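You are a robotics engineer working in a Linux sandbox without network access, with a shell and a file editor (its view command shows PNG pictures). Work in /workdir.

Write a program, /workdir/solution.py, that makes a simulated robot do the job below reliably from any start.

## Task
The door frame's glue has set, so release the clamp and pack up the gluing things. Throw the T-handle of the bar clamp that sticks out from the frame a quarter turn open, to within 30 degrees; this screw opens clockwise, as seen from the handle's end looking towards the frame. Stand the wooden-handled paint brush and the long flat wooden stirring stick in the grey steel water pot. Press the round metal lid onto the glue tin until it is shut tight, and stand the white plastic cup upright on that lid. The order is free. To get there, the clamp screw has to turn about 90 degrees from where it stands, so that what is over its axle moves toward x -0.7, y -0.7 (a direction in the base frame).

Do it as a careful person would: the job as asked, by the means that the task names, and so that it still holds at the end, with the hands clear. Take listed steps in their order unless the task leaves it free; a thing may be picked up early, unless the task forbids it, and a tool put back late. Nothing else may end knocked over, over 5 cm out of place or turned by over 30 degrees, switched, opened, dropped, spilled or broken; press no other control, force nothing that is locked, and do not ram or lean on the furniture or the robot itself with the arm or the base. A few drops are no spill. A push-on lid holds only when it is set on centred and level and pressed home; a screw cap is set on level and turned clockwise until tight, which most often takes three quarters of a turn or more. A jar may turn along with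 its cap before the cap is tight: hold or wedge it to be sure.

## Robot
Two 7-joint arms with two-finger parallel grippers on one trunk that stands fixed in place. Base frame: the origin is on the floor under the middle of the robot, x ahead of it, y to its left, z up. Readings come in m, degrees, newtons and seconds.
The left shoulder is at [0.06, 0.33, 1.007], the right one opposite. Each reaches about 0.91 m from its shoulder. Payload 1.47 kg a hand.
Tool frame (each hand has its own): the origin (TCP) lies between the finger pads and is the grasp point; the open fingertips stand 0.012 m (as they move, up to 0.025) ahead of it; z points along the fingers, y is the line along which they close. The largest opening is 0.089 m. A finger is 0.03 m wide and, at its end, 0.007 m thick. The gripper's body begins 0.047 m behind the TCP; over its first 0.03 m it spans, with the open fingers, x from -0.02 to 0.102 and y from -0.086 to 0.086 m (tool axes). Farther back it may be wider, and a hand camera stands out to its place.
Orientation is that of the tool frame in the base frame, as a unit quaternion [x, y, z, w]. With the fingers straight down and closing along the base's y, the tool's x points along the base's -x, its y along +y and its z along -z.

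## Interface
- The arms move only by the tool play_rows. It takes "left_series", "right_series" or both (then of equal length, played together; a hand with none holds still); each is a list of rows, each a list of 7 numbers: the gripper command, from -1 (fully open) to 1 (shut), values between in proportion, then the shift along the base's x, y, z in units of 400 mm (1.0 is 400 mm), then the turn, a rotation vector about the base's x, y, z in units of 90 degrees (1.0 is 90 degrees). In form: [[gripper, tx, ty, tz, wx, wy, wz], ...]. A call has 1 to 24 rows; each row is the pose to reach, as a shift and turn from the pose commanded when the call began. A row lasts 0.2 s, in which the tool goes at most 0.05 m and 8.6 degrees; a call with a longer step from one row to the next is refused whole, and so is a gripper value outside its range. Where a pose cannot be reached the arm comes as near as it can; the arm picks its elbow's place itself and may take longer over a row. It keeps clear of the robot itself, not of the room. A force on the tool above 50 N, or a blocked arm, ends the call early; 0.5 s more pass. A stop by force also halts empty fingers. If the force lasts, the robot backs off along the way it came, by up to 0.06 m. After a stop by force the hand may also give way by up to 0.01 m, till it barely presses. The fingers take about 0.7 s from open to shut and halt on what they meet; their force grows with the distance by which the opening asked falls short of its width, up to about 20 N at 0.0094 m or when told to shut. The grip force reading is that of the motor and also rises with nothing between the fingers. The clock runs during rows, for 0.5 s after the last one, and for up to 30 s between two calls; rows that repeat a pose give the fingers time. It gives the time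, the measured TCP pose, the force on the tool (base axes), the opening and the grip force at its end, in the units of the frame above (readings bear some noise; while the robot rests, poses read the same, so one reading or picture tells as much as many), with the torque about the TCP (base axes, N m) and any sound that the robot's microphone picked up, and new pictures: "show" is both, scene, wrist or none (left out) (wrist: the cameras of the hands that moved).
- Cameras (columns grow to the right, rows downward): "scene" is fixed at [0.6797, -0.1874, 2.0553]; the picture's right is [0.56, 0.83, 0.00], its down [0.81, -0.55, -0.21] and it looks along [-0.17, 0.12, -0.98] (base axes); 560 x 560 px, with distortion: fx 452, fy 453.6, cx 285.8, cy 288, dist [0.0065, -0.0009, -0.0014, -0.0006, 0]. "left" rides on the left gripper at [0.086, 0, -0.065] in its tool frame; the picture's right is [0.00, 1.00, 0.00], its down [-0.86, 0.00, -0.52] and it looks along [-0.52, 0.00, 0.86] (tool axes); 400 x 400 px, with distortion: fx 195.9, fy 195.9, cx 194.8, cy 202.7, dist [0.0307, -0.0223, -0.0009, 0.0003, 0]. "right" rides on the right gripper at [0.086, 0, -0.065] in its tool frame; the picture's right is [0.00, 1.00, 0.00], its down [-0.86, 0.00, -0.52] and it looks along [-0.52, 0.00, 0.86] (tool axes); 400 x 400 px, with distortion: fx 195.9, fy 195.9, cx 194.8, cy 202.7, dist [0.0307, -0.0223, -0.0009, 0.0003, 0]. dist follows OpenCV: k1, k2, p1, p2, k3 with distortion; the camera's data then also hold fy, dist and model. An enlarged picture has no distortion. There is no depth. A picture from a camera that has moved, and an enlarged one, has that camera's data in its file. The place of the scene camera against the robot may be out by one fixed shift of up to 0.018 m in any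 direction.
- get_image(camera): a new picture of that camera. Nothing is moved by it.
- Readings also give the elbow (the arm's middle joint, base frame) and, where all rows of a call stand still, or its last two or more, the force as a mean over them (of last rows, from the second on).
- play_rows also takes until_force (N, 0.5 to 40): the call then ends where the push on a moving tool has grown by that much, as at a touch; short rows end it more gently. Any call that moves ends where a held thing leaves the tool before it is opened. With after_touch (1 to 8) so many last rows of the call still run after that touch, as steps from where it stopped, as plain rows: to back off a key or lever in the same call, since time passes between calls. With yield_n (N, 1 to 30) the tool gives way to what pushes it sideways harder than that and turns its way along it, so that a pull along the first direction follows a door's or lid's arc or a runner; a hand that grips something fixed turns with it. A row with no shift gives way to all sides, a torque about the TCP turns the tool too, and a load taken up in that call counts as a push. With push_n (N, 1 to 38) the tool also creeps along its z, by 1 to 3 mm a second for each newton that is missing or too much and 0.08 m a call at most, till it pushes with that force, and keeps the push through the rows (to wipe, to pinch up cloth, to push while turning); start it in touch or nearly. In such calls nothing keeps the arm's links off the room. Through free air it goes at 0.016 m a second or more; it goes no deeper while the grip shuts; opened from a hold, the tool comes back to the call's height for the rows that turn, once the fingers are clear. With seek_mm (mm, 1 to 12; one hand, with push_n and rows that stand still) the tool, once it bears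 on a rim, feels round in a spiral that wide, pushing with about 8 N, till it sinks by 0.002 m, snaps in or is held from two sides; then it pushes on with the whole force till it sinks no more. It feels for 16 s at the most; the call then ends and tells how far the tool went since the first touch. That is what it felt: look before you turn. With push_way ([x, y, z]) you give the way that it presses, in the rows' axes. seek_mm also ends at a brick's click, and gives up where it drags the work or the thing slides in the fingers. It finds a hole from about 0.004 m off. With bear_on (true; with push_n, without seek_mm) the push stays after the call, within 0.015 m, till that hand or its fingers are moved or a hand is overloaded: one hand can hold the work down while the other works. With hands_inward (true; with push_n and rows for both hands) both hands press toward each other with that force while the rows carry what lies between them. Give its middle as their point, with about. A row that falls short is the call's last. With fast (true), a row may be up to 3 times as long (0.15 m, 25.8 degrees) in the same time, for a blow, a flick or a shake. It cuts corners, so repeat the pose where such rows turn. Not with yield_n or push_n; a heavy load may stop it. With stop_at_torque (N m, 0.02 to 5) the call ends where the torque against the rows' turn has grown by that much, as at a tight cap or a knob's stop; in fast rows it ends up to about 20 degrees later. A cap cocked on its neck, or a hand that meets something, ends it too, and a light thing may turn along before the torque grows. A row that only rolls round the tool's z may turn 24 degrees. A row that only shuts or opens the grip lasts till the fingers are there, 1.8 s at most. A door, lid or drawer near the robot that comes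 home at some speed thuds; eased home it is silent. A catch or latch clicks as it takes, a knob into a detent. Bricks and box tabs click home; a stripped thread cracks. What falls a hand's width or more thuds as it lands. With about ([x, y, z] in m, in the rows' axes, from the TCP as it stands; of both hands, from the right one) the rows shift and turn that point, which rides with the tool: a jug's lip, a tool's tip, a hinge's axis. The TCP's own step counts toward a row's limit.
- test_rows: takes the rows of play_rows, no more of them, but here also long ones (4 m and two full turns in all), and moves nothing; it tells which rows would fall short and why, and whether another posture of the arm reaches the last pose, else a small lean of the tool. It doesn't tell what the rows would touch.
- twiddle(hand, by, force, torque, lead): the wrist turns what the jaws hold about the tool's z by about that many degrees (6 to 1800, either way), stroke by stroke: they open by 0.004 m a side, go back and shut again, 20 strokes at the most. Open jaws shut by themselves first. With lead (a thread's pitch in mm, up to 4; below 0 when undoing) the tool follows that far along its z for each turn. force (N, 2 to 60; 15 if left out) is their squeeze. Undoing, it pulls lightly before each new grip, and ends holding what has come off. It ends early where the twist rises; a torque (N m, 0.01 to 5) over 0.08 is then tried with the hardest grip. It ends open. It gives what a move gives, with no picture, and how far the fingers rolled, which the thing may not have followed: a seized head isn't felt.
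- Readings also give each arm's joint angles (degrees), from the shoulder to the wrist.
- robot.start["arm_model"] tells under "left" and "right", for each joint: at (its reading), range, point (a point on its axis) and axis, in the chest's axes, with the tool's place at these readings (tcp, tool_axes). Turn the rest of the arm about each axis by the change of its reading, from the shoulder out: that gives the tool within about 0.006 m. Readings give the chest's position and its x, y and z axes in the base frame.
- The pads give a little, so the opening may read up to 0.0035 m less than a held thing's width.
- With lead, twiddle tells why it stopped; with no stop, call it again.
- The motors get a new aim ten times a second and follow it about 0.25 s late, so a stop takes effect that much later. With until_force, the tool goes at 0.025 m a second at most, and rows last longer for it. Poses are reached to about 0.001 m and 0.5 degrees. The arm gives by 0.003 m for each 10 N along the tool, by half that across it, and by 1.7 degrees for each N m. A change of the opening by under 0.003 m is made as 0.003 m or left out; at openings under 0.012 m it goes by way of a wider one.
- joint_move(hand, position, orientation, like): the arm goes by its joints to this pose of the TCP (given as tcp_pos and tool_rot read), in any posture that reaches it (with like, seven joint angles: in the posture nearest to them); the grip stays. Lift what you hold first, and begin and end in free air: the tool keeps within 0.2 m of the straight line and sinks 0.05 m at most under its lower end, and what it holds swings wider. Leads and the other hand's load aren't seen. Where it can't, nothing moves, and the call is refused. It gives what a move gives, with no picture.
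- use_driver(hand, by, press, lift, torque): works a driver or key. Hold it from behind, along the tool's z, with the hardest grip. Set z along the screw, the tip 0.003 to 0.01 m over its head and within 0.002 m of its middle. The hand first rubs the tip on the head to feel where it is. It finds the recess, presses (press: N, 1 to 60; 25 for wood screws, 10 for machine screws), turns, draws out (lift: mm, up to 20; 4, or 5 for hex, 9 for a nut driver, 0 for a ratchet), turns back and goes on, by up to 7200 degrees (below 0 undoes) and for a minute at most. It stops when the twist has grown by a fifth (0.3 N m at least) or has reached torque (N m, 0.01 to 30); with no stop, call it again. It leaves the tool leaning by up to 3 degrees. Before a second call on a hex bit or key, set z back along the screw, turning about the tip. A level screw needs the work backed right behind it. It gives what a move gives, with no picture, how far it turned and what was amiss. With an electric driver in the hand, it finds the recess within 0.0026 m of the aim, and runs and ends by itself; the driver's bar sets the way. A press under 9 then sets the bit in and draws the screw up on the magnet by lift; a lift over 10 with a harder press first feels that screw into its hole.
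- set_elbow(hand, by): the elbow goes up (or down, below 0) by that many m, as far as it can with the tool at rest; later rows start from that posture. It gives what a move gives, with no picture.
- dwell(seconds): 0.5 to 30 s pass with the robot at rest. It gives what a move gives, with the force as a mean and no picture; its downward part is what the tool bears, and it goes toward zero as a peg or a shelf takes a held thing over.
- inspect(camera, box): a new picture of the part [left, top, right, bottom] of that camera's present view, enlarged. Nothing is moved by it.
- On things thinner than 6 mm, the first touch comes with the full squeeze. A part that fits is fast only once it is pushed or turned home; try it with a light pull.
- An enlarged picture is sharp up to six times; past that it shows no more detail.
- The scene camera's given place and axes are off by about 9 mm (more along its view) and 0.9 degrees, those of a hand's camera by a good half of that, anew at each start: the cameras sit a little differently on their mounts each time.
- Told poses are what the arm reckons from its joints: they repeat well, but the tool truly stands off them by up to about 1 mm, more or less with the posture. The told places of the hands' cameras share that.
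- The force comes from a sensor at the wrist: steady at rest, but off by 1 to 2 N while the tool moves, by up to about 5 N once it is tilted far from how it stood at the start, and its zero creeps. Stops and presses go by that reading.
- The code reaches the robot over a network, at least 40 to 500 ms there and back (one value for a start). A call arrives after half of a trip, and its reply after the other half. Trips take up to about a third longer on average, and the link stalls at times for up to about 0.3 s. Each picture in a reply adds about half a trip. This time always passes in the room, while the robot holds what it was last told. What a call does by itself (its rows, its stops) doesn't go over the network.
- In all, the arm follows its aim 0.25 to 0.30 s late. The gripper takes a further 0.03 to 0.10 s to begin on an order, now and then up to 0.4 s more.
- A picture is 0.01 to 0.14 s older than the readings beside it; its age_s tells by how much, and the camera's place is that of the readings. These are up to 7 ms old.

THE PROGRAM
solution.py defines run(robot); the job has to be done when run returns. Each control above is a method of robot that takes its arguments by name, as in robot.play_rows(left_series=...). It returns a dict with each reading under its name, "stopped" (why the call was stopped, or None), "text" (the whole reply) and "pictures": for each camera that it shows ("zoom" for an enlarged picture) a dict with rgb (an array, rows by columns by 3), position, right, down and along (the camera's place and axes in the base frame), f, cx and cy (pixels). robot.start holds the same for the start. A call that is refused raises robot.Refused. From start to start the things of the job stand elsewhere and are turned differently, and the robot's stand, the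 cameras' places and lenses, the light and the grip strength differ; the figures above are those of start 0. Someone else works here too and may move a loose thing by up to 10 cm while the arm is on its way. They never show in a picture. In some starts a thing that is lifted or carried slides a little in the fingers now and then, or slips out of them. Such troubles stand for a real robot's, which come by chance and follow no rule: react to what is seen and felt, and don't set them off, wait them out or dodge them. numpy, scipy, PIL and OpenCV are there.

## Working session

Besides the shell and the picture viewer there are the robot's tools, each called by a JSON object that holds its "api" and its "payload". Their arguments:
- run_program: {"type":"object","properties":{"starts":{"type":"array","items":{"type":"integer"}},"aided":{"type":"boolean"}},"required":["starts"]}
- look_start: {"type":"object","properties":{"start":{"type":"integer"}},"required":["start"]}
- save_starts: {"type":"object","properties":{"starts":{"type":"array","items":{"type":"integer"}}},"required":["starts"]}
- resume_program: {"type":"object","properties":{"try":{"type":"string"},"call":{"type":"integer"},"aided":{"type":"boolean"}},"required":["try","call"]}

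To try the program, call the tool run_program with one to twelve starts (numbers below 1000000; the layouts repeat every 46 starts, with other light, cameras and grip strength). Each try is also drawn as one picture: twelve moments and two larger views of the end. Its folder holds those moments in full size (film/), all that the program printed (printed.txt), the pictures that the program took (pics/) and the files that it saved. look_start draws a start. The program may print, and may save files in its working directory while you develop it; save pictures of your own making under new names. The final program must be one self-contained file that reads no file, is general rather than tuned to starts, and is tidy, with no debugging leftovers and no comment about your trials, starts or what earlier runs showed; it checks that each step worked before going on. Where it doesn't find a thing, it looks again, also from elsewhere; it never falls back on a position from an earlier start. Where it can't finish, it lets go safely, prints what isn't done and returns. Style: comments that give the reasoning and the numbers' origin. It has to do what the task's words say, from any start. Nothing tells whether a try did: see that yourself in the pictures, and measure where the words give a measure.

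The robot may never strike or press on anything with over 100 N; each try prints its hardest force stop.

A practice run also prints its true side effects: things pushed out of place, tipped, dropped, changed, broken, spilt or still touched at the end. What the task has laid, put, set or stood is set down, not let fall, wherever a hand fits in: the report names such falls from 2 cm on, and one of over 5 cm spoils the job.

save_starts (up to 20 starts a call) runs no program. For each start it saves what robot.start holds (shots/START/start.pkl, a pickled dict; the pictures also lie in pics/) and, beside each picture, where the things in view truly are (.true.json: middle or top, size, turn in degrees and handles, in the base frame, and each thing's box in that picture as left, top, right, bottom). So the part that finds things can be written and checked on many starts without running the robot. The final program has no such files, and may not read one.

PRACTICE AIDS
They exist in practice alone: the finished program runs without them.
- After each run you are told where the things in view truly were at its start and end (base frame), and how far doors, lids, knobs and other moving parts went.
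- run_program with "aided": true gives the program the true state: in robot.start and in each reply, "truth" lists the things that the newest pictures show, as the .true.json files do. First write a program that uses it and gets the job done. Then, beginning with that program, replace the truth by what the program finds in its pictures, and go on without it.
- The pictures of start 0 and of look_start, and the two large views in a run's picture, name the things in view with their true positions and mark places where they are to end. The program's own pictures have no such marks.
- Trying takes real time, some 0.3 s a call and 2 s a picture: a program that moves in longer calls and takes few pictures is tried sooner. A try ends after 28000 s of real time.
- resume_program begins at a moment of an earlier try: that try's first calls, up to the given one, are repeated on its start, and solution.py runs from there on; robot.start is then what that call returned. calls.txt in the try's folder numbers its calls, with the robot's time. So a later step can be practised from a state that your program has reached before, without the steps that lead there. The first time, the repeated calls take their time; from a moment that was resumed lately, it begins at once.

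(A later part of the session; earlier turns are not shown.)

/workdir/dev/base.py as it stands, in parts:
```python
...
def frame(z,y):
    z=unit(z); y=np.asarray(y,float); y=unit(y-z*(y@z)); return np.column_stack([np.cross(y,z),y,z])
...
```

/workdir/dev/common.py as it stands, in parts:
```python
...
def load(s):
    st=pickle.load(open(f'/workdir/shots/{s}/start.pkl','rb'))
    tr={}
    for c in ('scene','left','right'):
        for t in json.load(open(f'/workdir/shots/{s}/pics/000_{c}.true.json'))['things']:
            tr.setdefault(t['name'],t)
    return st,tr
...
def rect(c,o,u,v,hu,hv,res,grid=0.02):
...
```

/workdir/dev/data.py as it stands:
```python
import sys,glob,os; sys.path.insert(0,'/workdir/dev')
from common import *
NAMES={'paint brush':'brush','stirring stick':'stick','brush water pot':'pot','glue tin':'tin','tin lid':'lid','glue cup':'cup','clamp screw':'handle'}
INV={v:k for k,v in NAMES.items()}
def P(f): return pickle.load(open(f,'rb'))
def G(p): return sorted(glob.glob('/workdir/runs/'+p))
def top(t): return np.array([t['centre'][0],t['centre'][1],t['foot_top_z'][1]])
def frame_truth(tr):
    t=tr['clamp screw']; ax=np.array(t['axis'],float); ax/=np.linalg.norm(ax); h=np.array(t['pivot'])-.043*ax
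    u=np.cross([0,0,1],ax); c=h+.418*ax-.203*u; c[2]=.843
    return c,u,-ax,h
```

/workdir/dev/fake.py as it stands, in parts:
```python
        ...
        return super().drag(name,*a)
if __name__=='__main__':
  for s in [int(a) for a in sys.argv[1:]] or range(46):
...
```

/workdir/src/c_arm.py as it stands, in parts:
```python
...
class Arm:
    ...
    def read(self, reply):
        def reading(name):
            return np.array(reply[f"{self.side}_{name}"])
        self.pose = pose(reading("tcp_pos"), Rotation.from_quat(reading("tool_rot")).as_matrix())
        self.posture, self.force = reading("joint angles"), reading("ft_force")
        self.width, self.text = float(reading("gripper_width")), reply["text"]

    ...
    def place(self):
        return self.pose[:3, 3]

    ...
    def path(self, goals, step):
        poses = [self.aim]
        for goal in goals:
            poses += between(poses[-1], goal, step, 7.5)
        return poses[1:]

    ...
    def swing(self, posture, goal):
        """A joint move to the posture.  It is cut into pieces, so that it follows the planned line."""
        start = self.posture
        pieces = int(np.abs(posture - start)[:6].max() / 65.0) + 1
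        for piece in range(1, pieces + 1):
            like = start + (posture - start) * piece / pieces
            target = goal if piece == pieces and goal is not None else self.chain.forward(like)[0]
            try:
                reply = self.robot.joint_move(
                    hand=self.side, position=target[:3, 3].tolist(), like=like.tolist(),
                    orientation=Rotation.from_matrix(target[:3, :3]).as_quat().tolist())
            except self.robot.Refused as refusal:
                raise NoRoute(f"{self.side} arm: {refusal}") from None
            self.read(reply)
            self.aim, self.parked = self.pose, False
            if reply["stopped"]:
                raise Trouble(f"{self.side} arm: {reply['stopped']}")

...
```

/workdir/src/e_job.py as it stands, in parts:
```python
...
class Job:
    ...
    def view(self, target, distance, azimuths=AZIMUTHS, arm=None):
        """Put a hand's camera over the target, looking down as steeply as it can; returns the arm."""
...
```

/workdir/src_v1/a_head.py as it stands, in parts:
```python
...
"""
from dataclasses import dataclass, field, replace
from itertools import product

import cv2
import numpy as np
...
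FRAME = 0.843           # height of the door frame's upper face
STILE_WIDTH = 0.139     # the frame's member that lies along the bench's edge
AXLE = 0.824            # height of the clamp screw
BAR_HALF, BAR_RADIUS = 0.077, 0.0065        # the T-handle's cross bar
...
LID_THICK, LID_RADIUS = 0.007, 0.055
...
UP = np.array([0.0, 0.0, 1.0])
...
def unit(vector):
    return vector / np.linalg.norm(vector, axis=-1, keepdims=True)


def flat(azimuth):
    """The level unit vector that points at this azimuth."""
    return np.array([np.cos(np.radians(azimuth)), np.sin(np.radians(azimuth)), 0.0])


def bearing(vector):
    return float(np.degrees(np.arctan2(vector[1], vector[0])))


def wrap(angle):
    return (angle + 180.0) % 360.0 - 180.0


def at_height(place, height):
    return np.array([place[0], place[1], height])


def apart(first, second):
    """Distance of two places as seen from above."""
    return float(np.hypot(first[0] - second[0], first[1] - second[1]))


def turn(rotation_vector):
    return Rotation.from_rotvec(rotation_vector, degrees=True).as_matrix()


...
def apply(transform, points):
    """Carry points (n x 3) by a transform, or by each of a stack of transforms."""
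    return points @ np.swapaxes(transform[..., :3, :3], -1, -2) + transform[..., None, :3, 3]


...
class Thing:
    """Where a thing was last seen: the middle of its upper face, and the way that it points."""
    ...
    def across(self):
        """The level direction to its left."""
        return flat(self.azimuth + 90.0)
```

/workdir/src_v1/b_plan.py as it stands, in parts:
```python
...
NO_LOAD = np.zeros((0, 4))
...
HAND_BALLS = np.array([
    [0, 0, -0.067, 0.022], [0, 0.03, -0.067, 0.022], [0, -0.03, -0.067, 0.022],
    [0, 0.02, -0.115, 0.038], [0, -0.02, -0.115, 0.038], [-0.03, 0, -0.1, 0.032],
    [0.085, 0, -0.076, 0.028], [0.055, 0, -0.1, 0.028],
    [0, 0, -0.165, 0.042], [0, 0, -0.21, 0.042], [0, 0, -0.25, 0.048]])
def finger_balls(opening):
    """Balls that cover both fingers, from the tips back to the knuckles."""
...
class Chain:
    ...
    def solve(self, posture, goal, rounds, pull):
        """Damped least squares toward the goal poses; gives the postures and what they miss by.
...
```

```bash
cd /workdir && python3 - <<'EOF'
import re
s=open('src/a_head.py').read()
s=s.replace('''from dataclasses import dataclass, field, replace
from itertools import product
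''','''from dataclasses import dataclass, field, replace
from functools import lru_cache
from itertools import product
''')
s=s.replace('''        return flat(self.azimuth + 90.0)
''','''        return flat(self.azimuth + 90.0)

    @property
    def pose(self):
        return pose(self.place, turn(self.azimuth * UP))
''')
open('src/a_head.py','w').write(s)
EOF
cat > src/d1_see.py <<'EOF'


# ------------------------------------------------------------------- finding shapes in pictures

# Pictures are read as three logarithmic tones: lightness, red over green, and green over blue.
# Steps in these do not change with a camera's brightness or colour cast.  Each kind of edge is
# the weights that make a clear step from outside to inside count 1; EITHER ignores the sign.
LIGHTER, DARKER, WOOD, ORANGE, LESS_RED, EITHER = range(6)
KINDS = np.array([[5.0, 0, 0], [-5.0, 0, 0], [2.0, 5.0, 4.0], [0, 10.0, 1.0], [0, -12.0, 0], [4.0, 10.0, 8.0]])


def strength(kind, step):
    weighted = step * KINDS[kind]
    return np.where(np.asarray(kind) == EITHER, np.linalg.norm(weighted, axis=-1), weighted.sum(-1))


def edge(kind, corners, spacing, radius=0.0, half_height=0.0):
    """Pieces of an edge through the corners (x, y, z), which has the inside on its left.

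    A rounded edge is given by its axis and radius, an upright side by its middle and half height.
    Each row holds a piece's place, direction, kind, radius and half height.
    """
    corners = np.array(corners, float)
    run = np.concatenate([[0.0], np.cumsum(np.linalg.norm(np.diff(corners, axis=0), axis=1))])
    cuts = np.linspace(0.0, run[-1], max(round(run[-1] / spacing), 1) + 1)
    ends = np.column_stack([np.interp(cuts, run, column) for column in corners.T])
    return np.hstack([(ends[1:] + ends[:-1]) / 2, unit(np.diff(ends, axis=0)),
                      np.tile([kind, radius, half_height], (len(ends) - 1, 1))])


def ring(kind, radius, count=48):
    return edge(kind, [radius * flat(azimuth) for azimuth in range(0, 361, 2)], 2 * np.pi * radius / count)


def mirrored(*edges):
    """The edges together with their mirror images in the thing's long axis."""
    half = np.vstack(edges)
    return np.vstack([half, half * [1, -1, 1, -1, 1, -1, 1, 1, 1]])


@dataclass
class Shape:
    """A thing's outline in its own frame, as pieces of edges."""
    pieces: np.ndarray
    cell: float             # of the grid on which it is searched for
    symmetry: float         # it looks the same after a turn by this angle; 0 for a round thing
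    sure: float             # a fit in which this share of the outline is seen is the thing

    @property
    def kinds(self):
        return self.pieces[:, 6].astype(int)

    @property
    def extent(self):
        return np.hypot(self.pieces[:, 0], self.pieces[:, 1]).max() + self.pieces[:, 7].max()

    def seen_from(self, eye):
        """The points of the outline as it appears from there, and their outward normals."""
        points, tangents, (radius, half_height) = self.pieces[:, :3], self.pieces[:, 3:6], self.pieces[:, 7:].T
        normals = unit(np.cross(tangents, eye - points))
        return points + radius[:, None] * normals + np.outer(half_height * np.sign(normals[:, 2]), UP), normals


SHAPES = {
    # The frame's origin is the stile's outer corner; the rail joins 0.125 to 0.265 along it.
    "frame": Shape(np.vstack([edge(ORANGE, [(*corner, -0.0215) for corner in corners], 0.02, 0.0, 0.0215) for corners in (
        [(0.5, 0), (0, 0)], [(0, 0), (0, -0.06)], [(0.125, -0.16), (0.125, -0.45)],
        [(0.265, -0.45), (0.265, -0.15)], [(0.28, -STILE_WIDTH), (0.5, -STILE_WIDTH)])]), 0.008, 360, 0.5),
    # The handle's origin is its hub: cross bar, its end, hub, the hub's two faces, screw.
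    "handle": Shape(mirrored(
        edge(EITHER, [(0, 0.016, 0), (0, 0.073, 0)], 0.005, BAR_RADIUS),
        edge(EITHER, [(0, 0.073, 0), (0, 0.016, 0)], 0.005, BAR_RADIUS),
        edge(EITHER, [(0.004, BAR_HALF, 0), (-0.004, BAR_HALF, 0)], 0.002, 0.0, 0.004),
        edge(EITHER, [(0.018, 0, 0), (0.009, 0, 0)], 0.004, 0.011),
        edge(EITHER, [(-0.009, 0, 0), (-0.018, 0, 0)], 0.004, 0.011),
        edge(EITHER, [(-0.018, 0.007, 0), (-0.018, 0, 0)], 0.003, 0.0, 0.009),
        edge(EITHER, [(0.068, 0, 0), (0.024, 0, 0)], 0.008, 0.0055)), 0.0025, 360, 0.5),
    "lid": Shape(np.vstack([ring(EITHER, LID_RADIUS), ring(DARKER, 0.0452)]), 0.002, 0, 0.5),
    "tin": Shape(np.vstack([ring(DARKER, 0.047), ring(LIGHTER, 0.0592, 24)]), 0.002, 0, 0.5),
    "cup": Shape(np.vstack([ring(DARKER, 0.0365), ring(LIGHTER, 0.0385)]), 0.002, 0, 0.5),
    "pot": Shape(ring(DARKER, 0.034), 0.0015, 0, 0.5),
    # The brush: handle, where it meets the ferrule, where that meets the bristles, bristles.
    "brush": Shape(mirrored(
        edge(WOOD, [(x, y, -0.0085) for x, y in (
            (0.018, 0.019), (0.005, 0.018), (-0.01, 0.012), (-0.03, 0.0045), (-0.04, 0.0045), (-0.055, 0.007),
            (-0.08, 0.01), (-0.097, 0.0075), (-0.105, 0.0))], 0.006, 0.006),
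        edge(ORANGE, [(0.018, 0, 0), (0.018, 0.02, 0)], 0.007),
        edge(DARKER, [(0.055, 0.022, 0), (0.055, 0, 0)], 0.007),
        edge(DARKER, [(0.108, 0.021, -0.0085), (0.058, 0.021, -0.0085)], 0.01, 0.005)), 0.003, 360, 0.5),
    # One of the stick's ends is pointed; the outline leaves out where the two differ.
    "stick": Shape(mirrored(
        edge(WOOD, [(0.12, 0.0105, -0.004), (-0.12, 0.0105, -0.004)], 0.008, 0.0, 0.004),
        edge(WOOD, [(0.151, 0, -0.004), (0.151, 0.002, -0.004)], 0.0007, 0.0, 0.004),
        edge(WOOD, [(-0.151, 0.002, -0.004), (-0.151, 0, -0.004)], 0.0007, 0.0, 0.004)), 0.003, 180, 0.5)}


def twist(amounts):
    """The pose that is a shift (m) and a turn (radians) away."""
    return pose(amounts[:3], Rotation.from_rotvec(amounts[3:]).as_matrix())


def onto(eye, point, height):
    """Where the line of sight through the point is at this height."""
    return eye + (point - eye) * (height - eye[..., 2:]) / (point - eye)[..., 2:]


class Picture:
    """A picture with its camera, set right by what is known of the mount's error."""

    def __init__(self, camera, data, mount, balls=NO_LOAD):
        self.camera, self.told = camera, pose(data["position"], np.column_stack([data["right"], data["down"], data["along"]]))
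        self.pose = self.told @ twist(mount)
        self.eye = self.pose[:3, 3]
        self.focus, self.middle = np.array([data["f"], data.get("fy", data["f"])]), np.array([data["cx"], data["cy"]])
        self.distortion, self.size = data.get("dist", np.zeros(5)), len(data["rgb"])
        # The 10 keep the grain of dark parts from passing for colour.
        red, green, blue = np.log(data["rgb"].astype(np.float32) + 10).transpose(2, 0, 1)
        self.tones = np.dstack([(red + green + blue) / 3, red - green, green - blue])
        # What the robot's own parts (balls in the base frame) hide is unknown.
        pixels = np.stack(np.meshgrid(*[np.arange(self.size)] * 2), -1)
        rays = unit(np.dstack([(pixels - self.middle) / self.focus, np.ones(pixels.shape[:2])]))
        for centre, radius in zip((balls[:, :3] - self.eye) @ self.pose[:3, :3], balls[:, 3]):
            if np.linalg.norm(centre) > 1.5 * radius:
                self.tones[rays @ centre > np.sqrt(centre @ centre - radius ** 2)] = np.nan

    def project(self, points):
        local = (points - self.eye) @ self.pose[:3, :3]
        x, y = np.moveaxis(local[..., :2] / np.maximum(local[..., 2:], 1e-3), -1, 0).clip(-1.6, 1.6)
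        (k1, k2, p1, p2, k3), square = self.distortion, x * x + y * y
        grow = 1 + square * (k1 + square * (k2 + square * k3))
        bent = np.stack([x * grow + 2 * p1 * x * y + p2 * (square + 2 * x * x),
                         y * grow + 2 * p2 * x * y + p1 * (square + 2 * y * y)], -1)
        return bent * self.focus + self.middle

    def pixel_at(self, point):
        """The size of a pixel there."""
        return max((point - self.eye) @ self.pose[:3, 2], 0.05) / self.focus[0]

    def tones_at(self, points):
        """The tones at a two-dimensional array of points; NaN where they are out of view."""
        return cv2.remap(self.tones, self.project(points).astype(np.float32), None, cv2.INTER_LINEAR,
                         borderValue=(np.nan,) * 3)

    def plan(self, centre, cells, cell):
        """The level plane around the centre as a map, so many cells each way: columns x, rows y."""
        fine = (np.arange(-2 * cells, 2 * cells + 2) - 0.5) * cell / 2
        tones = self.tones_at(centre + np.stack([*np.meshgrid(fine, fine), np.zeros((len(fine),) * 2)], -1))
        return cv2.resize(tones, None, fx=0.5, fy=0.5, interpolation=cv2.INTER_AREA)

    def search(self, shape, centre, reach, azimuths, count):
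        """The likeliest places for the shape to lie, within reach of the centre and at its height."""
        cells, margin = int(reach / shape.cell), int(shape.extent / shape.cell) + 2
        plan = self.plan(centre, cells + margin, shape.cell)
        slope_y, slope_x = (2 * slope for slope in np.gradient(plan, axis=(0, 1)))

        @lru_cache(None)
        def edges(kind, azimuth):
            """How much each cell looks like an edge that faces that way; one out of view is a third."""
            cos, sin, _ = flat(azimuth).astype(np.float32)
            clear = (strength(kind, -slope_x * cos - slope_y * sin)
                     - 0.7 * np.abs(strength(kind, slope_x * sin - slope_y * cos))).clip(0, 1)
            clear = np.nan_to_num(clear, nan=0.3).astype(np.float32)
            return (clear + cv2.dilate(clear, np.ones((3, 3)))) / 2

        size = 2 * cells + 1
        scores = np.zeros((len(azimuths), size, size), np.float32)
        for score, azimuth in zip(scores, azimuths):
            axes = turn(azimuth * UP)
            points, normals = (each @ axes.T for each in shape.seen_from((self.eye - centre) @ axes))
            points = onto(self.eye - centre, points, 0.0)
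            for kind, (x, y, _), normal in zip(shape.kinds, np.round(points / shape.cell).astype(int) + margin, normals):
                x, y = np.clip([x, y], 0, 2 * margin)
                score += edges(kind, 15 * round(bearing(normal) / 15))[y:y + size, x:x + size]
        best, found = scores.max(0), []
        for _ in range(count):
            y, x = np.unravel_index(best.argmax(), best.shape)
            found.append(Thing(centre + shape.cell * np.array([x - cells, y - cells, 0]), azimuths[scores[:, y, x].argmax()]))
            cv2.circle(best, (int(x), int(y)), int(0.3 * margin) + 1, 0, -1)
        return found

    def fit(self, shape, guess, freedom, reach):
        """Move the shape from the guess onto the picture's edges, which are sought within reach.

        Each row of freedom is a likely error of the guess, as a twist in the shape's frame.
        Returns the pose, and the share of the outline that is seen there.
        """
        amounts, pixel = np.zeros(len(freedom)), self.pixel_at(guess[:3, 3])
        fine = max(pixel, 0.0008)       # the outlines are no truer than this
        for reach in (max(reach, 3 * fine), 3 * fine):
            placed = guess @ twist(amounts @ freedom)
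            points, normals = shape.seen_from(apply(np.linalg.inv(placed), self.eye[None])[0])
            offsets = np.arange(-int(4 * reach / fine) - 4, int(4 * reach / fine) + 5) * fine / 4
            lines = points[:, None] + offsets[:, None] * normals[:, None]
            tones = np.mean([self.tones_at(apply(placed, lines + aside * fine * shape.pieces[:, None, 3:6]))
                             for aside in (-2, -1, 0, 1, 2)], 0)
            steps = strength(shape.kinds[:, None], tones[:, :-8] - tones[:, 8:])
            known = np.isfinite(steps)
            steps, offsets = np.nan_to_num(steps), offsets[4:-4]
            peaks = steps.clip(0, 1) * (steps >= cv2.dilate(steps, np.ones((1, 9))))
            peaks[:, [0, -1]] = 0
            # Each piece is drawn to the peaks in a window that narrows as the pieces come to agree.
            rates, before = np.hstack([normals, np.cross(points, normals)]) @ freedom.T, amounts
            for window in np.geomspace(reach / 2, 0.7 * fine, 12):
                misses = offsets - (rates @ (amounts - before))[:, None]
                pulls = peaks ** 2 * np.exp(-0.5 * (misses / window) ** 2)
                trust = 1 / (pulls.sum(1) + 0.2) / window ** 2
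                amounts = amounts + np.linalg.solve(
                    rates.T * (trust * pulls.sum(1)) @ rates + np.eye(len(amounts)),
                    rates.T @ (trust * (pulls * misses).sum(1)) - amounts)
        seen = (peaks * np.exp(-0.5 * (misses / fine) ** 4)).max(1)
        in_view = (known | (np.abs(misses) > fine)).all(1)
        return guess @ twist(amounts @ freedom), seen[in_view].sum() / max(in_view.sum(), 0.6 * len(seen))

    def fit_lying(self, shape, thing, reach):
        """Fit a thing that lies at a known height.  The camera's distance may be 3 % off."""
        sight = (thing.place - self.eye) @ thing.pose[:3, :3]
        freedom = np.diag([0.01, 0.01, 0.0, 0.0, 0.0, 0.05 * bool(shape.symmetry)])
        freedom[2, :3] = 0.02 * sight
        placed, score = self.fit(shape, thing.pose, freedom, reach)
        azimuth = thing.azimuth + wrap(bearing(placed[:3, 0]) - thing.azimuth)
        return Thing(onto(self.eye, placed[:3, 3], thing.place[2]), azimuth), score
EOF
cat > dev/lib.py <<'EOF'
import sys,time; sys.path.insert(0,'/workdir/dev')
from data import *
exec(''.join(open(f'/workdir/src/{n}.py').read() for n in ('a_head','b_plan','c_arm','d1_see')))
np.set_printoptions(suppress=True,precision=3,linewidth=170)
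def true_things(tr):
    out={}
    for k,t in tr.items():
        n=NAMES.get(k)
        if n=='handle':
            c,u,v,h=frame_truth(tr); out['handle']=Thing(at_height(h,AXLE),bearing(-v)); out['frame']=Thing(c,bearing(u))
        elif n: out[n]=Thing(top(t),t['yaw'] if n in('brush','stick') else 0.0)
    return out
def hand_balls(tool,width):
    b=np.vstack([finger_balls(width),HAND_BALLS[:6]]); return np.column_stack([apply(tool,b[:,:3]),b[:,3]])
def pic_of(d):
    b=hand_balls(d['tool'],d['width']) if d.get('tool') is not None and d['cam']!='scene' else NO_LOAD
    return Picture(d['cam'],d['pic'],np.zeros(6),b)
EOF
cat > dev/t_prof.py <<'EOF'
from lib import *
ims=[]
for name in ('pot','cup','tin','lid','brush','stick','handle'):
    prof=[]; sc=[]; crops=[]
    for f in G('017_start*/Z_%s.pkl'%name):
        d=P(f); p=pic_of(d); t=true_things(d['all'])[name]; sh=SHAPES[name]
        t0=time.time()
        c=p.search(sh,t.place,0.05,[t.azimuth+a for a in (-3,0,3)] if sh.symmetry else [0],1)[0]
        th,s=p.fit_lying(sh,c,0.005)
        sight=(th.place-p.eye)@th.pose[:3,:3]; fr=np.diag([.01,.01,0,0,0,.05*bool(sh.symmetry)]); fr[2,:3]=.02*sight
        T,_=p.fit(sh,th.pose,fr,0.003)
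        sc.append('%.2f(%+.0f)'%(s,1000*(T[2,3]-th.place[2])))
        crops.append(rect(d['pic'],T[:3,3]-UP*{'brush':.0085,'stick':.004}.get(name,0),T[:3,0],T[:3,1],*{'brush':(.12,.04),'stick':(.16,.02),'handle':(.09,.09)}.get(name,(.07,.07)),.00025,0).astype(float))
        if not sh.symmetry:
            r=np.arange(0.030,0.064,0.0005); pts=apply(T,r[:,None,None]*np.array([flat(a) for a in range(0,360,3)]))
            prof.append(np.nanmedian(p.tones_at(pts)[...,0],1))
    print(name,*sc)
    if prof:
        m=np.mean(prof,0); dm=m[2:]-m[:-2]; print('   steps',[(round(1000*r[i+1],1),round(float(dm[i]),2)) for i in range(1,len(dm)-1) if abs(dm[i])>0.06 and abs(dm[i])>=max(abs(dm[i-1])*(dm[i-1]*dm[i]>0),abs(dm[i+1])*(dm[i+1]*dm[i]>0))])
    else:
        im=np.mean(crops,0).astype(np.uint8); pts,_=sh.seen_from(np.array([0,0,100.]))
        for q in pts: cv2.circle(im,(int(q[0]/.00025+im.shape[1]/2),int(-q[1]/.00025+im.shape[0]/2)),2,(255,0,0),-1)
        ims.append(im)
S=np.zeros((760,2020,3),np.uint8); S[:320,:960]=ims[0][:320,:960]; S[340:500,:1280]=ims[1][:160,:1280]; S[:720,1300:]=ims[2][:720,:720]
cv2.imwrite('/workdir/viz/a.png',S[:,:,::-1])
EOF
cd dev && python3 t_prof.py
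```

```text
pot 0.99(+42) 0.86(+16) 0.99(+28) 0.98(+53) 0.98(+11) 0.88(+41) 0.99(+26) 0.93(+20)
   steps [(np.float64(34.0), 0.66), (np.float64(35.5), -0.18), (np.float64(36.5), 0.07)]
cup 0.81(+23) 0.82(+24) 0.79(+23) 0.78(+41) 0.82(-0) 0.83(+33) 0.81(+22) 0.79(+21)
   steps [(np.float64(31.5), 0.06), (np.float64(34.0), 0.07), (np.float64(37.0), 0.13), (np.float64(38.5), -0.96)]
tin 0.59(+16) 0.73(+39) 0.75(+41) 0.62(+58) 0.81(+34) 0.72(+36) 0.73(+31) 0.70(+18)
   steps [(np.float64(44.5), 0.12), (np.float64(47.0), 0.87), (np.float64(50.0), -0.29), (np.float64(51.5), -0.12), (np.float64(53.0), -0.16), (np.float64(55.0), 0.33), (np.float64(57.0), -0.13), (np.float64(58.5), -0.25)]
lid 0.94(+11) 0.85(-3) 0.91(+4) 0.93(+31) 0.87(-13) 0.90(+9) 0.88(+0) 0.83(-6)
   steps [(np.float64(44.0), -0.22), (np.float64(45.0), 0.36), (np.float64(55.0), -0.67)]
brush 0.71(+29) 0.74(+16) 0.67(-31) 0.72(-1) 0.71(-6) 0.65(-27) 0.69(+19) 0.64(-21)
stick 0.60(-6) 0.66(-13) 0.63(-16) 0.82(+7) 0.87(-97) 0.58(-18) 0.64(-17) 0.65(-24)
handle 0.83(-5) 0.82(-34) 0.84(-18) 0.86(+26) 0.88(-29) 0.87(-11) 0.87(-24) 0.86(-32)
```

View /workdir/viz/a.png

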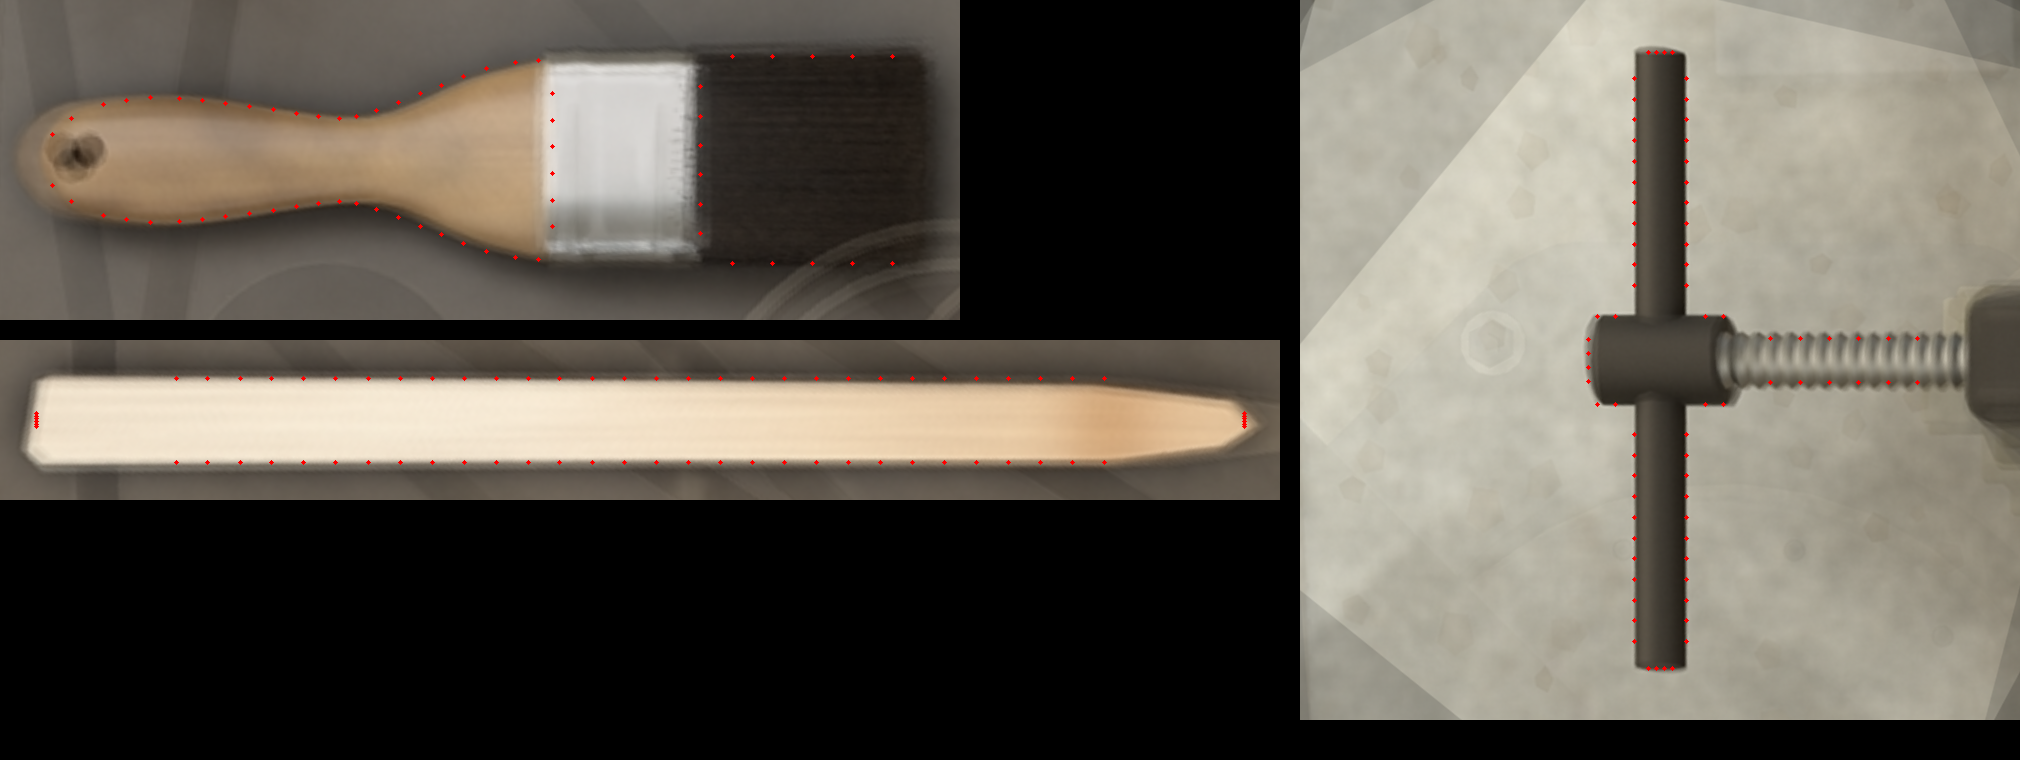

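```bash
cd /workdir && python3 - <<'EOF'
s=open('src/d1_see.py').read()
a=s.index('    "lid": Shape('); b=s.index('def twist')
s=s[:a]+'''    "lid": Shape(np.vstack([ring(EITHER, LID_RADIUS), ring(DARKER, 0.045)]), 0.002, 0, 0.5),
    "tin": Shape(np.vstack([ring(DARKER, 0.048), ring(LIGHTER, 0.0598, 24)]), 0.002, 0, 0.5),
    "cup": Shape(np.vstack([ring(DARKER, 0.0373), ring(LIGHTER, 0.039)]), 0.002, 0, 0.5),
    "pot": Shape(ring(DARKER, 0.0347), 0.0015, 0, 0.5),
    # The brush: handle, where it meets the ferrule, where that meets the bristles, bristles.
    "brush": Shape(mirrored(
        edge(WOOD, [(x, y, -0.0085) for x, y in (
            (0.017, 0.0185), (0.005, 0.017), (-0.01, 0.0115), (-0.02, 0.0068), (-0.03, 0.0045), (-0.04, 0.005),
            (-0.055, 0.0073), (-0.078, 0.0098), (-0.092, 0.009), (-0.103, 0.0055), (-0.107, 0.0))], 0.006, 0.006),
        edge(ORANGE, [(0.017, 0, 0), (0.017, 0.02, 0)], 0.007),
        edge(DARKER, [(0.054, 0.022, 0), (0.054, 0, 0)], 0.007),
        edge(DARKER, [(0.108, 0.0215, -0.0085), (0.058, 0.021, -0.0085)], 0.01, 0.005)), 0.003, 360, 0.5),
    # The stick tapers to a point.
    "stick": Shape(mirrored(
        edge(WOOD, [(0.151, 0.001, -0.004), (0.144, 0.0053, -0.004), (0.112, 0.0093, -0.004)], 0.005, 0.0, 0.004),
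        edge(WOOD, [(0.112, 0.0093, -0.004), (-0.147, 0.0106, -0.004)], 0.009, 0.0, 0.004),
        edge(WOOD, [(-0.15, 0.006, -0.004), (-0.15, 0, -0.004)], 0.002, 0.0, 0.004)), 0.003, 180, 0.5)}


'''+s[b:]
open('src/d1_see.py','w').write(s)
EOF
cat > dev/t_scene.py <<'EOF'
from lib import *
from multiprocessing import Pool
names=sys.argv[1].split(',')
def one(src):
    if isinstance(src,int):
        st,tr=load(src); data=st['pictures']['scene']
        vis={NAMES.get(t['name']) for t in json.load(open(f'/workdir/shots/{src}/pics/000_scene.true.json'))['things']}|{'frame'}
    else:
        d=P(src); tr=d['all']; data=d['pic']; vis=set(names); src=src.split('_start')[1][:7]
    if 'clamp screw' not in tr: return src,{}
    T=true_things(tr); p=Picture('scene',data,np.zeros(6)); F=T['frame']; out={}
    for n in names:
        if n not in vis or n not in T: continue
        sh=SHAPES[n]; t0=time.time()
        if n=='frame': cs=p.search(sh,np.array([.45,-.1,FRAME]),.6,np.arange(0,360,2),4)
        elif n=='handle': cs=p.search(sh,at_height(F.place+.203*F.along+.418*F.across,AXLE),.1,F.azimuth-90+np.arange(-2,3,2),4)
        else: cs=p.search(sh,at_height(F.place-.17*F.along-.3*F.across,T[n].place[2]),.45,np.arange(0,sh.symmetry or 1,3),8)
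        dt=time.time()-t0; res=[]
        for c in cs:
            th,s=max((p.fit_lying(sh,replace(c,azimuth=c.azimuth+f),2*sh.cell) for f in ((0,180) if sh.symmetry==180 else (0,))),key=lambda x:x[1])
            res.append((apart(th.place,T[n].place)<.05,s,wrap(th.azimuth-T[n].azimuth)))
        k=next((i for i,r in enumerate(res) if r[0]),-1)
        out[n]=(k,res[k][1] if k>=0 else 0,max([r[1] for r in res if not r[0]],default=0),res[k][2],dt)
    return src,out
if __name__=='__main__':
    R=Pool(2).map(one,list(range(60))+G('01[67]_start*/L001*'))
    for n in names:
        r=[(s,*o[n]) for s,o in R if n in o]; A=np.array([x[1:] for x in r])
        ok=A[:,0]>=0
        print(n,len(r),'ranks',np.bincount(A[:,0].astype(int)+1),'true score pct',np.percentile(A[ok,1],[0,5,50]),'false',np.percentile(A[:,2],[50,95,100]),'az',np.abs(A[ok,3]).max().round(1),'t %.2f'%A[:,4].mean())
        print('    ',[(x[0],x[1],round(float(x[2]),2),round(float(x[3]),2)) for x in r if x[1]!=0 or x[2]<x[3]+.05 or abs(x[4])>5])
EOF
cd dev && python3 t_prof.py | grep -v steps; OMP_NUM_THREADS=1 python3 t_scene.py frame,handle,lid,tin,cup,pot,brush,stick
```

```text
pot 0.99(+19) 0.86(-6) 0.99(+5) 0.99(+33) 0.99(-9) 0.88(+18) 0.99(+4) 0.91(-3)
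cup 0.82(+6) 0.82(+5) 0.78(+5) 0.79(+24) 0.82(-18) 0.83(+14) 0.83(+3) 0.79(+3)
tin 0.81(+33) 0.86(+13) 0.88(+18) 0.92(+43) 0.83(+11) 0.79(+32) 0.82(+25) 0.84(+13)
lid 0.95(+13) 0.86(-2) 0.91(+6) 0.93(+33) 0.87(-12) 0.89(+10) 0.89(+2) 0.85(-4)
brush 0.83(+14) 0.87(+0) 0.82(+6) 0.88(+31) 0.88(-20) 0.76(+15) 0.85(+7) 0.82(-4)
stick 0.96(+2) 0.97(-2) 0.97(-2) 0.95(+23) 0.97(-31) 0.95(+4) 0.95(-5) 0.96(-9)
handle 0.83(-5) 0.82(-34) 0.84(-18) 0.86(+26) 0.88(-29) 0.87(-11) 0.87(-24) 0.86(-32)
frame 69 ranks [ 0 69] true score pct [0.666 0.709 0.848] false [0.63  0.73  0.743] az 1.4 t 0.38
     [(48, 0, 0.67, 0.64)]
handle 69 ranks [ 2 67] true score pct [0.588 0.804 0.914] false [0.614 0.699 0.959] az 1.4 t 0.02
     [(2, -1, 0.0, 0.96), ('2/L001_', -1, 0.0, 0.96)]
lid 69 ranks [ 0  1 19 22 14  7  3  2  1] true score pct [0.651 0.683 0.807] false [0.684 0.751 0.786] az 0.0 t 1.20
     [(0, 1, 0.81, 0.65), (1, 6, 0.65, 0.66), (2, 2, 0.78, 0.52), (3, 1, 0.91, 0.68), (4, 2, 0.82, 0.68), (5, 3, 0.77, 0.69), (6, 2, 0.82, 0.71), (7, 5, 0.68, 0.69), (8, 1, 0.84, 0.72), (9, 2, 0.81, 0.63), (10, 4, 0.81, 0.66), (11, 1, 0.83, 0.67), (12, 2, 0.79, 0.63), (13, 4, 0.83, 0.79), (14, 2, 0.81, 0.65), (15, 2, 0.81, 0.71), (16, 3, 0.8, 0.64), (17, 3, 0.81, 0.67), (18, 1, 0.89, 0.74), (19, 6, 0.65, 0.65), (20, 1, 0.82, 0.73), (21, 1, 0.86, 0.68), (22, 2, 0.77, 0.61), (23, 3, 0.76, 0.66), (24, 1, 0.81, 0.73), (25, 2, 0.83, 0.73), (26, 5, 0.78, 0.68), (27, 2, 0.78, 0.63), (29, 2, 0.78, 0.63), (30, 1, 0.83, 0.69), (31, 1, 0.85, 0.71), (32, 5, 0.72, 0.66), (33, 3, 0.8, 0.71), (34, 2, 0.82, 0.7), (35, 2, 0.8, 0.66), (36, 1, 0.84, 0.69), (37, 3, 0.82, 0.67), (38, 2, 0.76, 0.71), (39, 3, 0.82, 0.73), (40, 4, 0.81, 0.66), (41, 1, 0.82, 0.65), (42, 2, 0.87, 0.67), (43, 3, 0.82, 0.68), (44, 2, 0.8, 0.63),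 (45, 4, 0.82, 0.67), (46, 1, 0.8, 0.7), (47, 1, 0.8, 0.71), (48, 2, 0.71, 0.69), (49, 4, 0.74, 0.71), (50, 3, 0.78, 0.75), (51, 3, 0.82, 0.65), (52, 1, 0.83, 0.77), (53, 3, 0.86, 0.68), (54, 1, 0.84, 0.66), (55, 3, 0.69, 0.71), (56, 4, 0.72, 0.7), (57, 1, 0.85, 0.73), (58, 2, 0.8, 0.67), (59, 2, 0.78, 0.58), ('0/L001_', 2, 0.81, 0.63), ('13/L001', 3, 0.84, 0.75), ('15/L001', 1, 0.82, 0.74), ('16/L001', 3, 0.8, 0.67), ('2/L001_', 4, 0.82, 0.58), ('22/L001', 2, 0.77, 0.6), ('34/L001', 1, 0.85, 0.69), ('5/L001_', 2, 0.78, 0.71), ('7/L001_', 7, 0.68, 0.68)]
tin 69 ranks [ 0 69] true score pct [0.659 0.853 0.926] false [0.388 0.479 0.63 ] az 0.0 t 0.94
     []
cup 69 ranks [ 0 69] true score pct [0.523 0.538 0.592] false [0.539 0.664 0.717] az 0.0 t 1.10
     [(1, 0, 0.52, 0.48), (2, 0, 0.65, 0.64), (4, 0, 0.6, 0.68), (5, 0, 0.59, 0.64), (14, 0, 0.58, 0.57), (15, 0, 0.62, 0.62), (16, 0, 0.57, 0.53), (18, 0, 0.67, 0.64), (20, 0, 0.57, 0.63), (22, 0, 0.53, 0.53), (25, 0, 0.59, 0.7), (26, 0, 0.57, 0.52), (29, 0, 0.55, 0.59), (33, 0, 0.55, 0.59), (45, 0, 0.57, 0.54), (46, 0, 0.58, 0.54), (47, 0, 0.55, 0.51), (48, 0, 0.56, 0.59), (55, 0, 0.54, 0.49), (56, 0, 0.57, 0.72), (57, 0, 0.56, 0.6), (59, 0, 0.56, 0.58), ('0/L001_', 0, 0.56, 0.51), ('15/L001', 0, 0.62, 0.62), ('16/L001', 0, 0.57, 0.54), ('2/L001_', 0, 0.64, 0.68), ('22/L001', 0, 0.54, 0.51), ('5/L001_', 0, 0.58, 0.64)]
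pot 69 ranks [ 0 30 38  1] true score pct [0.63  0.721 0.831] false [0.801 0.913 0.94 ] az 0.0 t 1.11
     [(0, 1, 0.78, 0.72), (1, 0, 0.83, 0.81), (3, 1, 0.91, 0.94), (4, 0, 0.83, 0.86), (6, 1, 0.8, 0.77), (8, 1, 0.87, 0.74), (10, 1, 0.81, 0.79), (11, 1, 0.81, 0.83), (13, 1, 0.83, 0.84), (15, 1, 0.87, 0.77), (16, 0, 0.78, 0.81), (17, 0, 0.88, 0.94), (18, 1, 0.89, 0.88), (19, 0, 0.8, 0.76), (21, 1, 0.88, 0.92), (23, 1, 0.63, 0.74), (26, 1, 0.77, 0.83), (27, 1, 0.72, 0.71), (28, 1, 0.9, 0.77), (30, 1, 0.89, 0.79), (31, 1, 0.78, 0.86), (32, 0, 0.78, 0.82), (34, 1, 0.88, 0.87), (35, 1, 0.83, 0.9), (36, 1, 0.87, 0.86), (37, 1, 0.76, 0.81), (38, 1, 0.81, 0.75), (39, 1, 0.74, 0.84), (40, 1, 0.72, 0.8), (41, 1, 0.67, 0.77), (43, 0, 0.82, 0.85), (44, 1, 0.79, 0.91), (45, 1, 0.75, 0.74), (46, 1, 0.83, 0.84), (47, 1, 0.78, 0.79), (48, 1, 0.74, 0.74), (49, 2, 0.68, 0.74), (51, 1, 0.8, 0.93), (52, 1, 0.76, 0.74), (54, 1, 0.83, 0.86), (55, 0, 0.77, 0.84), (58, 1, 0.78, 0.85), (59, 1, 0.79, 0.75), ('0/L001_', 1, 0.83, 0.74), ('13/L001', 1, 0.82, 0.86), ('15/L001', 1, 0.86, 0.75), ('16/L001', 0, 0.82, 0.8), ('34/L001', 1, 0.88, 0.85)]
brush 69 ranks [ 0 69] true score pct [0.843 0.958 0.988] false [0.527 0.582 0.627] az 1.7 t 1.25
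     []
stick 69 ranks [ 0 69] true score pct [0.966 0.973 0.996] false [0.68  0.812 0.856] az 1.7 t 0.55
     []
```

```bash
cd /workdir && cat > dev/t_hand.py <<'EOF'
from lib import *
from multiprocessing import Pool
def level(p,th,r):
    return np.nanmedian(p.tones_at(th.place+r*np.array([[flat(a) for a in range(0,360,10)]]))[0,:,0])
def one(f):
    d=P(f); name=d['tag']
    T=true_things(d['all']); vis={NAMES.get(t['name']) for t in d.get('truth',[])}
    if d['cam']=='scene' and 'Z_' not in f: return []
    names=[n for n in('lid','tin','cup','pot') if n in vis] if name=='cal' else [name] if name in SHAPES else []
    p=pic_of(d); out=[]
    for n in names:
        sh=SHAPES[n]; t=T[n]
        cs=p.search(sh,t.place,.12 if name!='cal' else .045,t.azimuth+np.arange(-39,40,3) if sh.symmetry else [0],3)
        res=sorted((p.fit_lying(sh,c,2*sh.cell) for c in cs),key=lambda r:-r[1])
        good=[r for r in res if apart(r[0].place,t.place)<(.012 if d['cam']!='scene' else .06)]; bad=[r for r in res if apart(r[0].place,t.place)>=(.012 if d['cam']!='scene' else .06)]
        th,s=good[0] if good else (t,0)
        lv=[level(p,th,r) for r in {'lid':(.03,.05),'tin':(.035,.049),'cup':(.034,.055),'pot':(.028,.055)}.get(n,(0,0))]
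        out.append((n,'cal' if name=='cal' else d['cam'],f.split('_start')[1][:7],s,bad[0][1] if bad else 0,apart(th.place,t.place)*1000,wrap(th.azimuth-t.azimuth),lv[0]-lv[1],lv[0]))
    return out
if __name__=='__main__':
    import warnings; warnings.simplefilter('ignore')
    R=sum(Pool(2).map(one,G('01[67]_start*/[LZ]*.pkl')),[])
    for key in sorted({r[:2] for r in R}):
        r=[x for x in R if x[:2]==key]; A=np.array([x[3:] for x in r],float)
        print(*key,len(r),'score',np.percentile(A[:,0],[0,10,50]),'false',A[:,1].max().round(2),'err',np.percentile(A[:,2],[50,100]).round(1),'az',np.abs(A[:,3]).max().round(1),'lev',np.nanpercentile(A[:,4],[0,100]).round(2),np.nanpercentile(A[:,5],[0,100]).round(2))
        w=[(x[2],round(float(x[3]),2),round(float(x[4]),2)) for x in r if x[3]<max(.55,x[4]+.05)]
        if w: print('     ',w[:8])
EOF
cd dev && OMP_NUM_THREADS=1 python3 t_hand.py
```

```text
brush right 34 score [0.816 0.825 0.89 ] false 0.35 err [ 3.5 10.3] az 0.7 lev [0. 0.] [4.79 5.29]
brush scene 8 score [0.755 0.797 0.841] false 0.3 err [14.2 29.2] az 1.6 lev [0. 0.] [4.98 5.26]
cup cal 24 score [0.    0.    0.557] false 0.54 err [ 6.6 10.9] az 0.0 lev [-0.12  0.93] [4.27 5.33]
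      [('16/L002', 0.55, 0.23), ('16/L003', 0.52, 0.24), ('16/L004', 0.55, 0.26), ('2/L003_', 0.0, 0.54), ('2/L004_', 0.0, 0.21), ('22/L004', 0.44, 0.09), ('34/L003', 0.53, 0.27), ('5/L002_', 0.06, 0.25)]
cup right 27 score [0.466 0.563 0.672] false 0.57 err [3.6 8.2] az 0.0 lev [0.24 0.85] [4.8  5.26]
      [('16/L022', 0.47, 0.16)]
cup scene 8 score [0.782 0.788 0.818] false 0.19 err [15.6 31.7] az 0.0 lev [0.42 0.91] [4.81 5.15]
handle right 18 score [0.    0.    0.728] false 0.87 err [ 7.8 11. ] az 1.2 lev [0. 0.] [3.96 4.55]
      [('16/L006', 0.5, 0.4), ('2/L005_', 0.0, 0.87), ('2/L006_', 0.0, 0.76), ('7/L005_', 0.0, 0.86), ('7/L006_', 0.0, 0.76)]
handle scene 8 score [0.816 0.823 0.862] false 0.64 err [20.8 52.9] az 1.1 lev [0. 0.] [4.26 4.4 ]
lid cal 24 score [0.82  0.837 0.895] false 0.35 err [ 3.9 10.1] az 0.0 lev [-0.04  0.01] [4.63 5.05]
lid right 91 score [0.304 0.677 0.821] false 0.55 err [ 3.4 10.2] az 0.0 lev [-0.19  0.35] [4.68 5.31]
      [('13/L022', 0.54, 0.28), ('5/L010_', 0.3, 0.45), ('5/L013_', 0.39, 0.41), ('5/L019_', 0.36, 0.37), ('7/L013_', 0.36, 0.28), ('7/L019_', 0.35, 0.37)]
lid scene 8 score [0.852 0.856 0.89 ] false 0.47 err [17.5 36.4] az 0.0 lev [-0.01  0.03] [4.8  5.17]
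pot cal 24 score [0.    0.    0.803] false 0.83 err [ 4.8 11.8] az 0.0 lev [-1.22  0.05] [3.33 4.65]
      [('13/L004', 0.0, 0.35), ('16/L002', 0.17, 0.25), ('16/L003', 0.0, 0.83), ('16/L004', 0.0, 0.0), ('2/L003_', 0.0, 0.37), ('22/L004', 0.0, 0.0), ('34/L002', 0.38, 0.33), ('34/L004', 0.0, 0.0)]
pot scene 8 score [0.857 0.87  0.989] false 0.59 err [15.8 30.3] az 0.0 lev [-1.04 -0.15] [3.79 4.34]
stick right 46 score [0.    0.616 0.96 ] false 0.87 err [ 4.5 10.2] az 1.3 lev [0. 0.] [4.86 5.55]
      [('7/L038_', 0.54, 0.6), ('7/L040_', 0.48, 0.39), ('7/L041_', 0.0, 0.41), ('7/L043_', 0.46, 0.29), ('7/L044_', 0.0, 0.43)]
stick scene 8 score [0.946 0.947 0.959] false 0.74 err [16.  32.7] az 1.8 lev [0. 0.] [5.4 5.5]
tin cal 24 score [0.558 0.663 0.97 ] false 0.48 err [ 6.1 10.5] az 0.0 lev [-2.38 -0.62] [2.72 3.25]
tin scene 8 score [0.797 0.807 0.831] false 0.44 err [15.3 32.3] az 0.0 lev [-2.63  0.74] [2.82 3.82]
```

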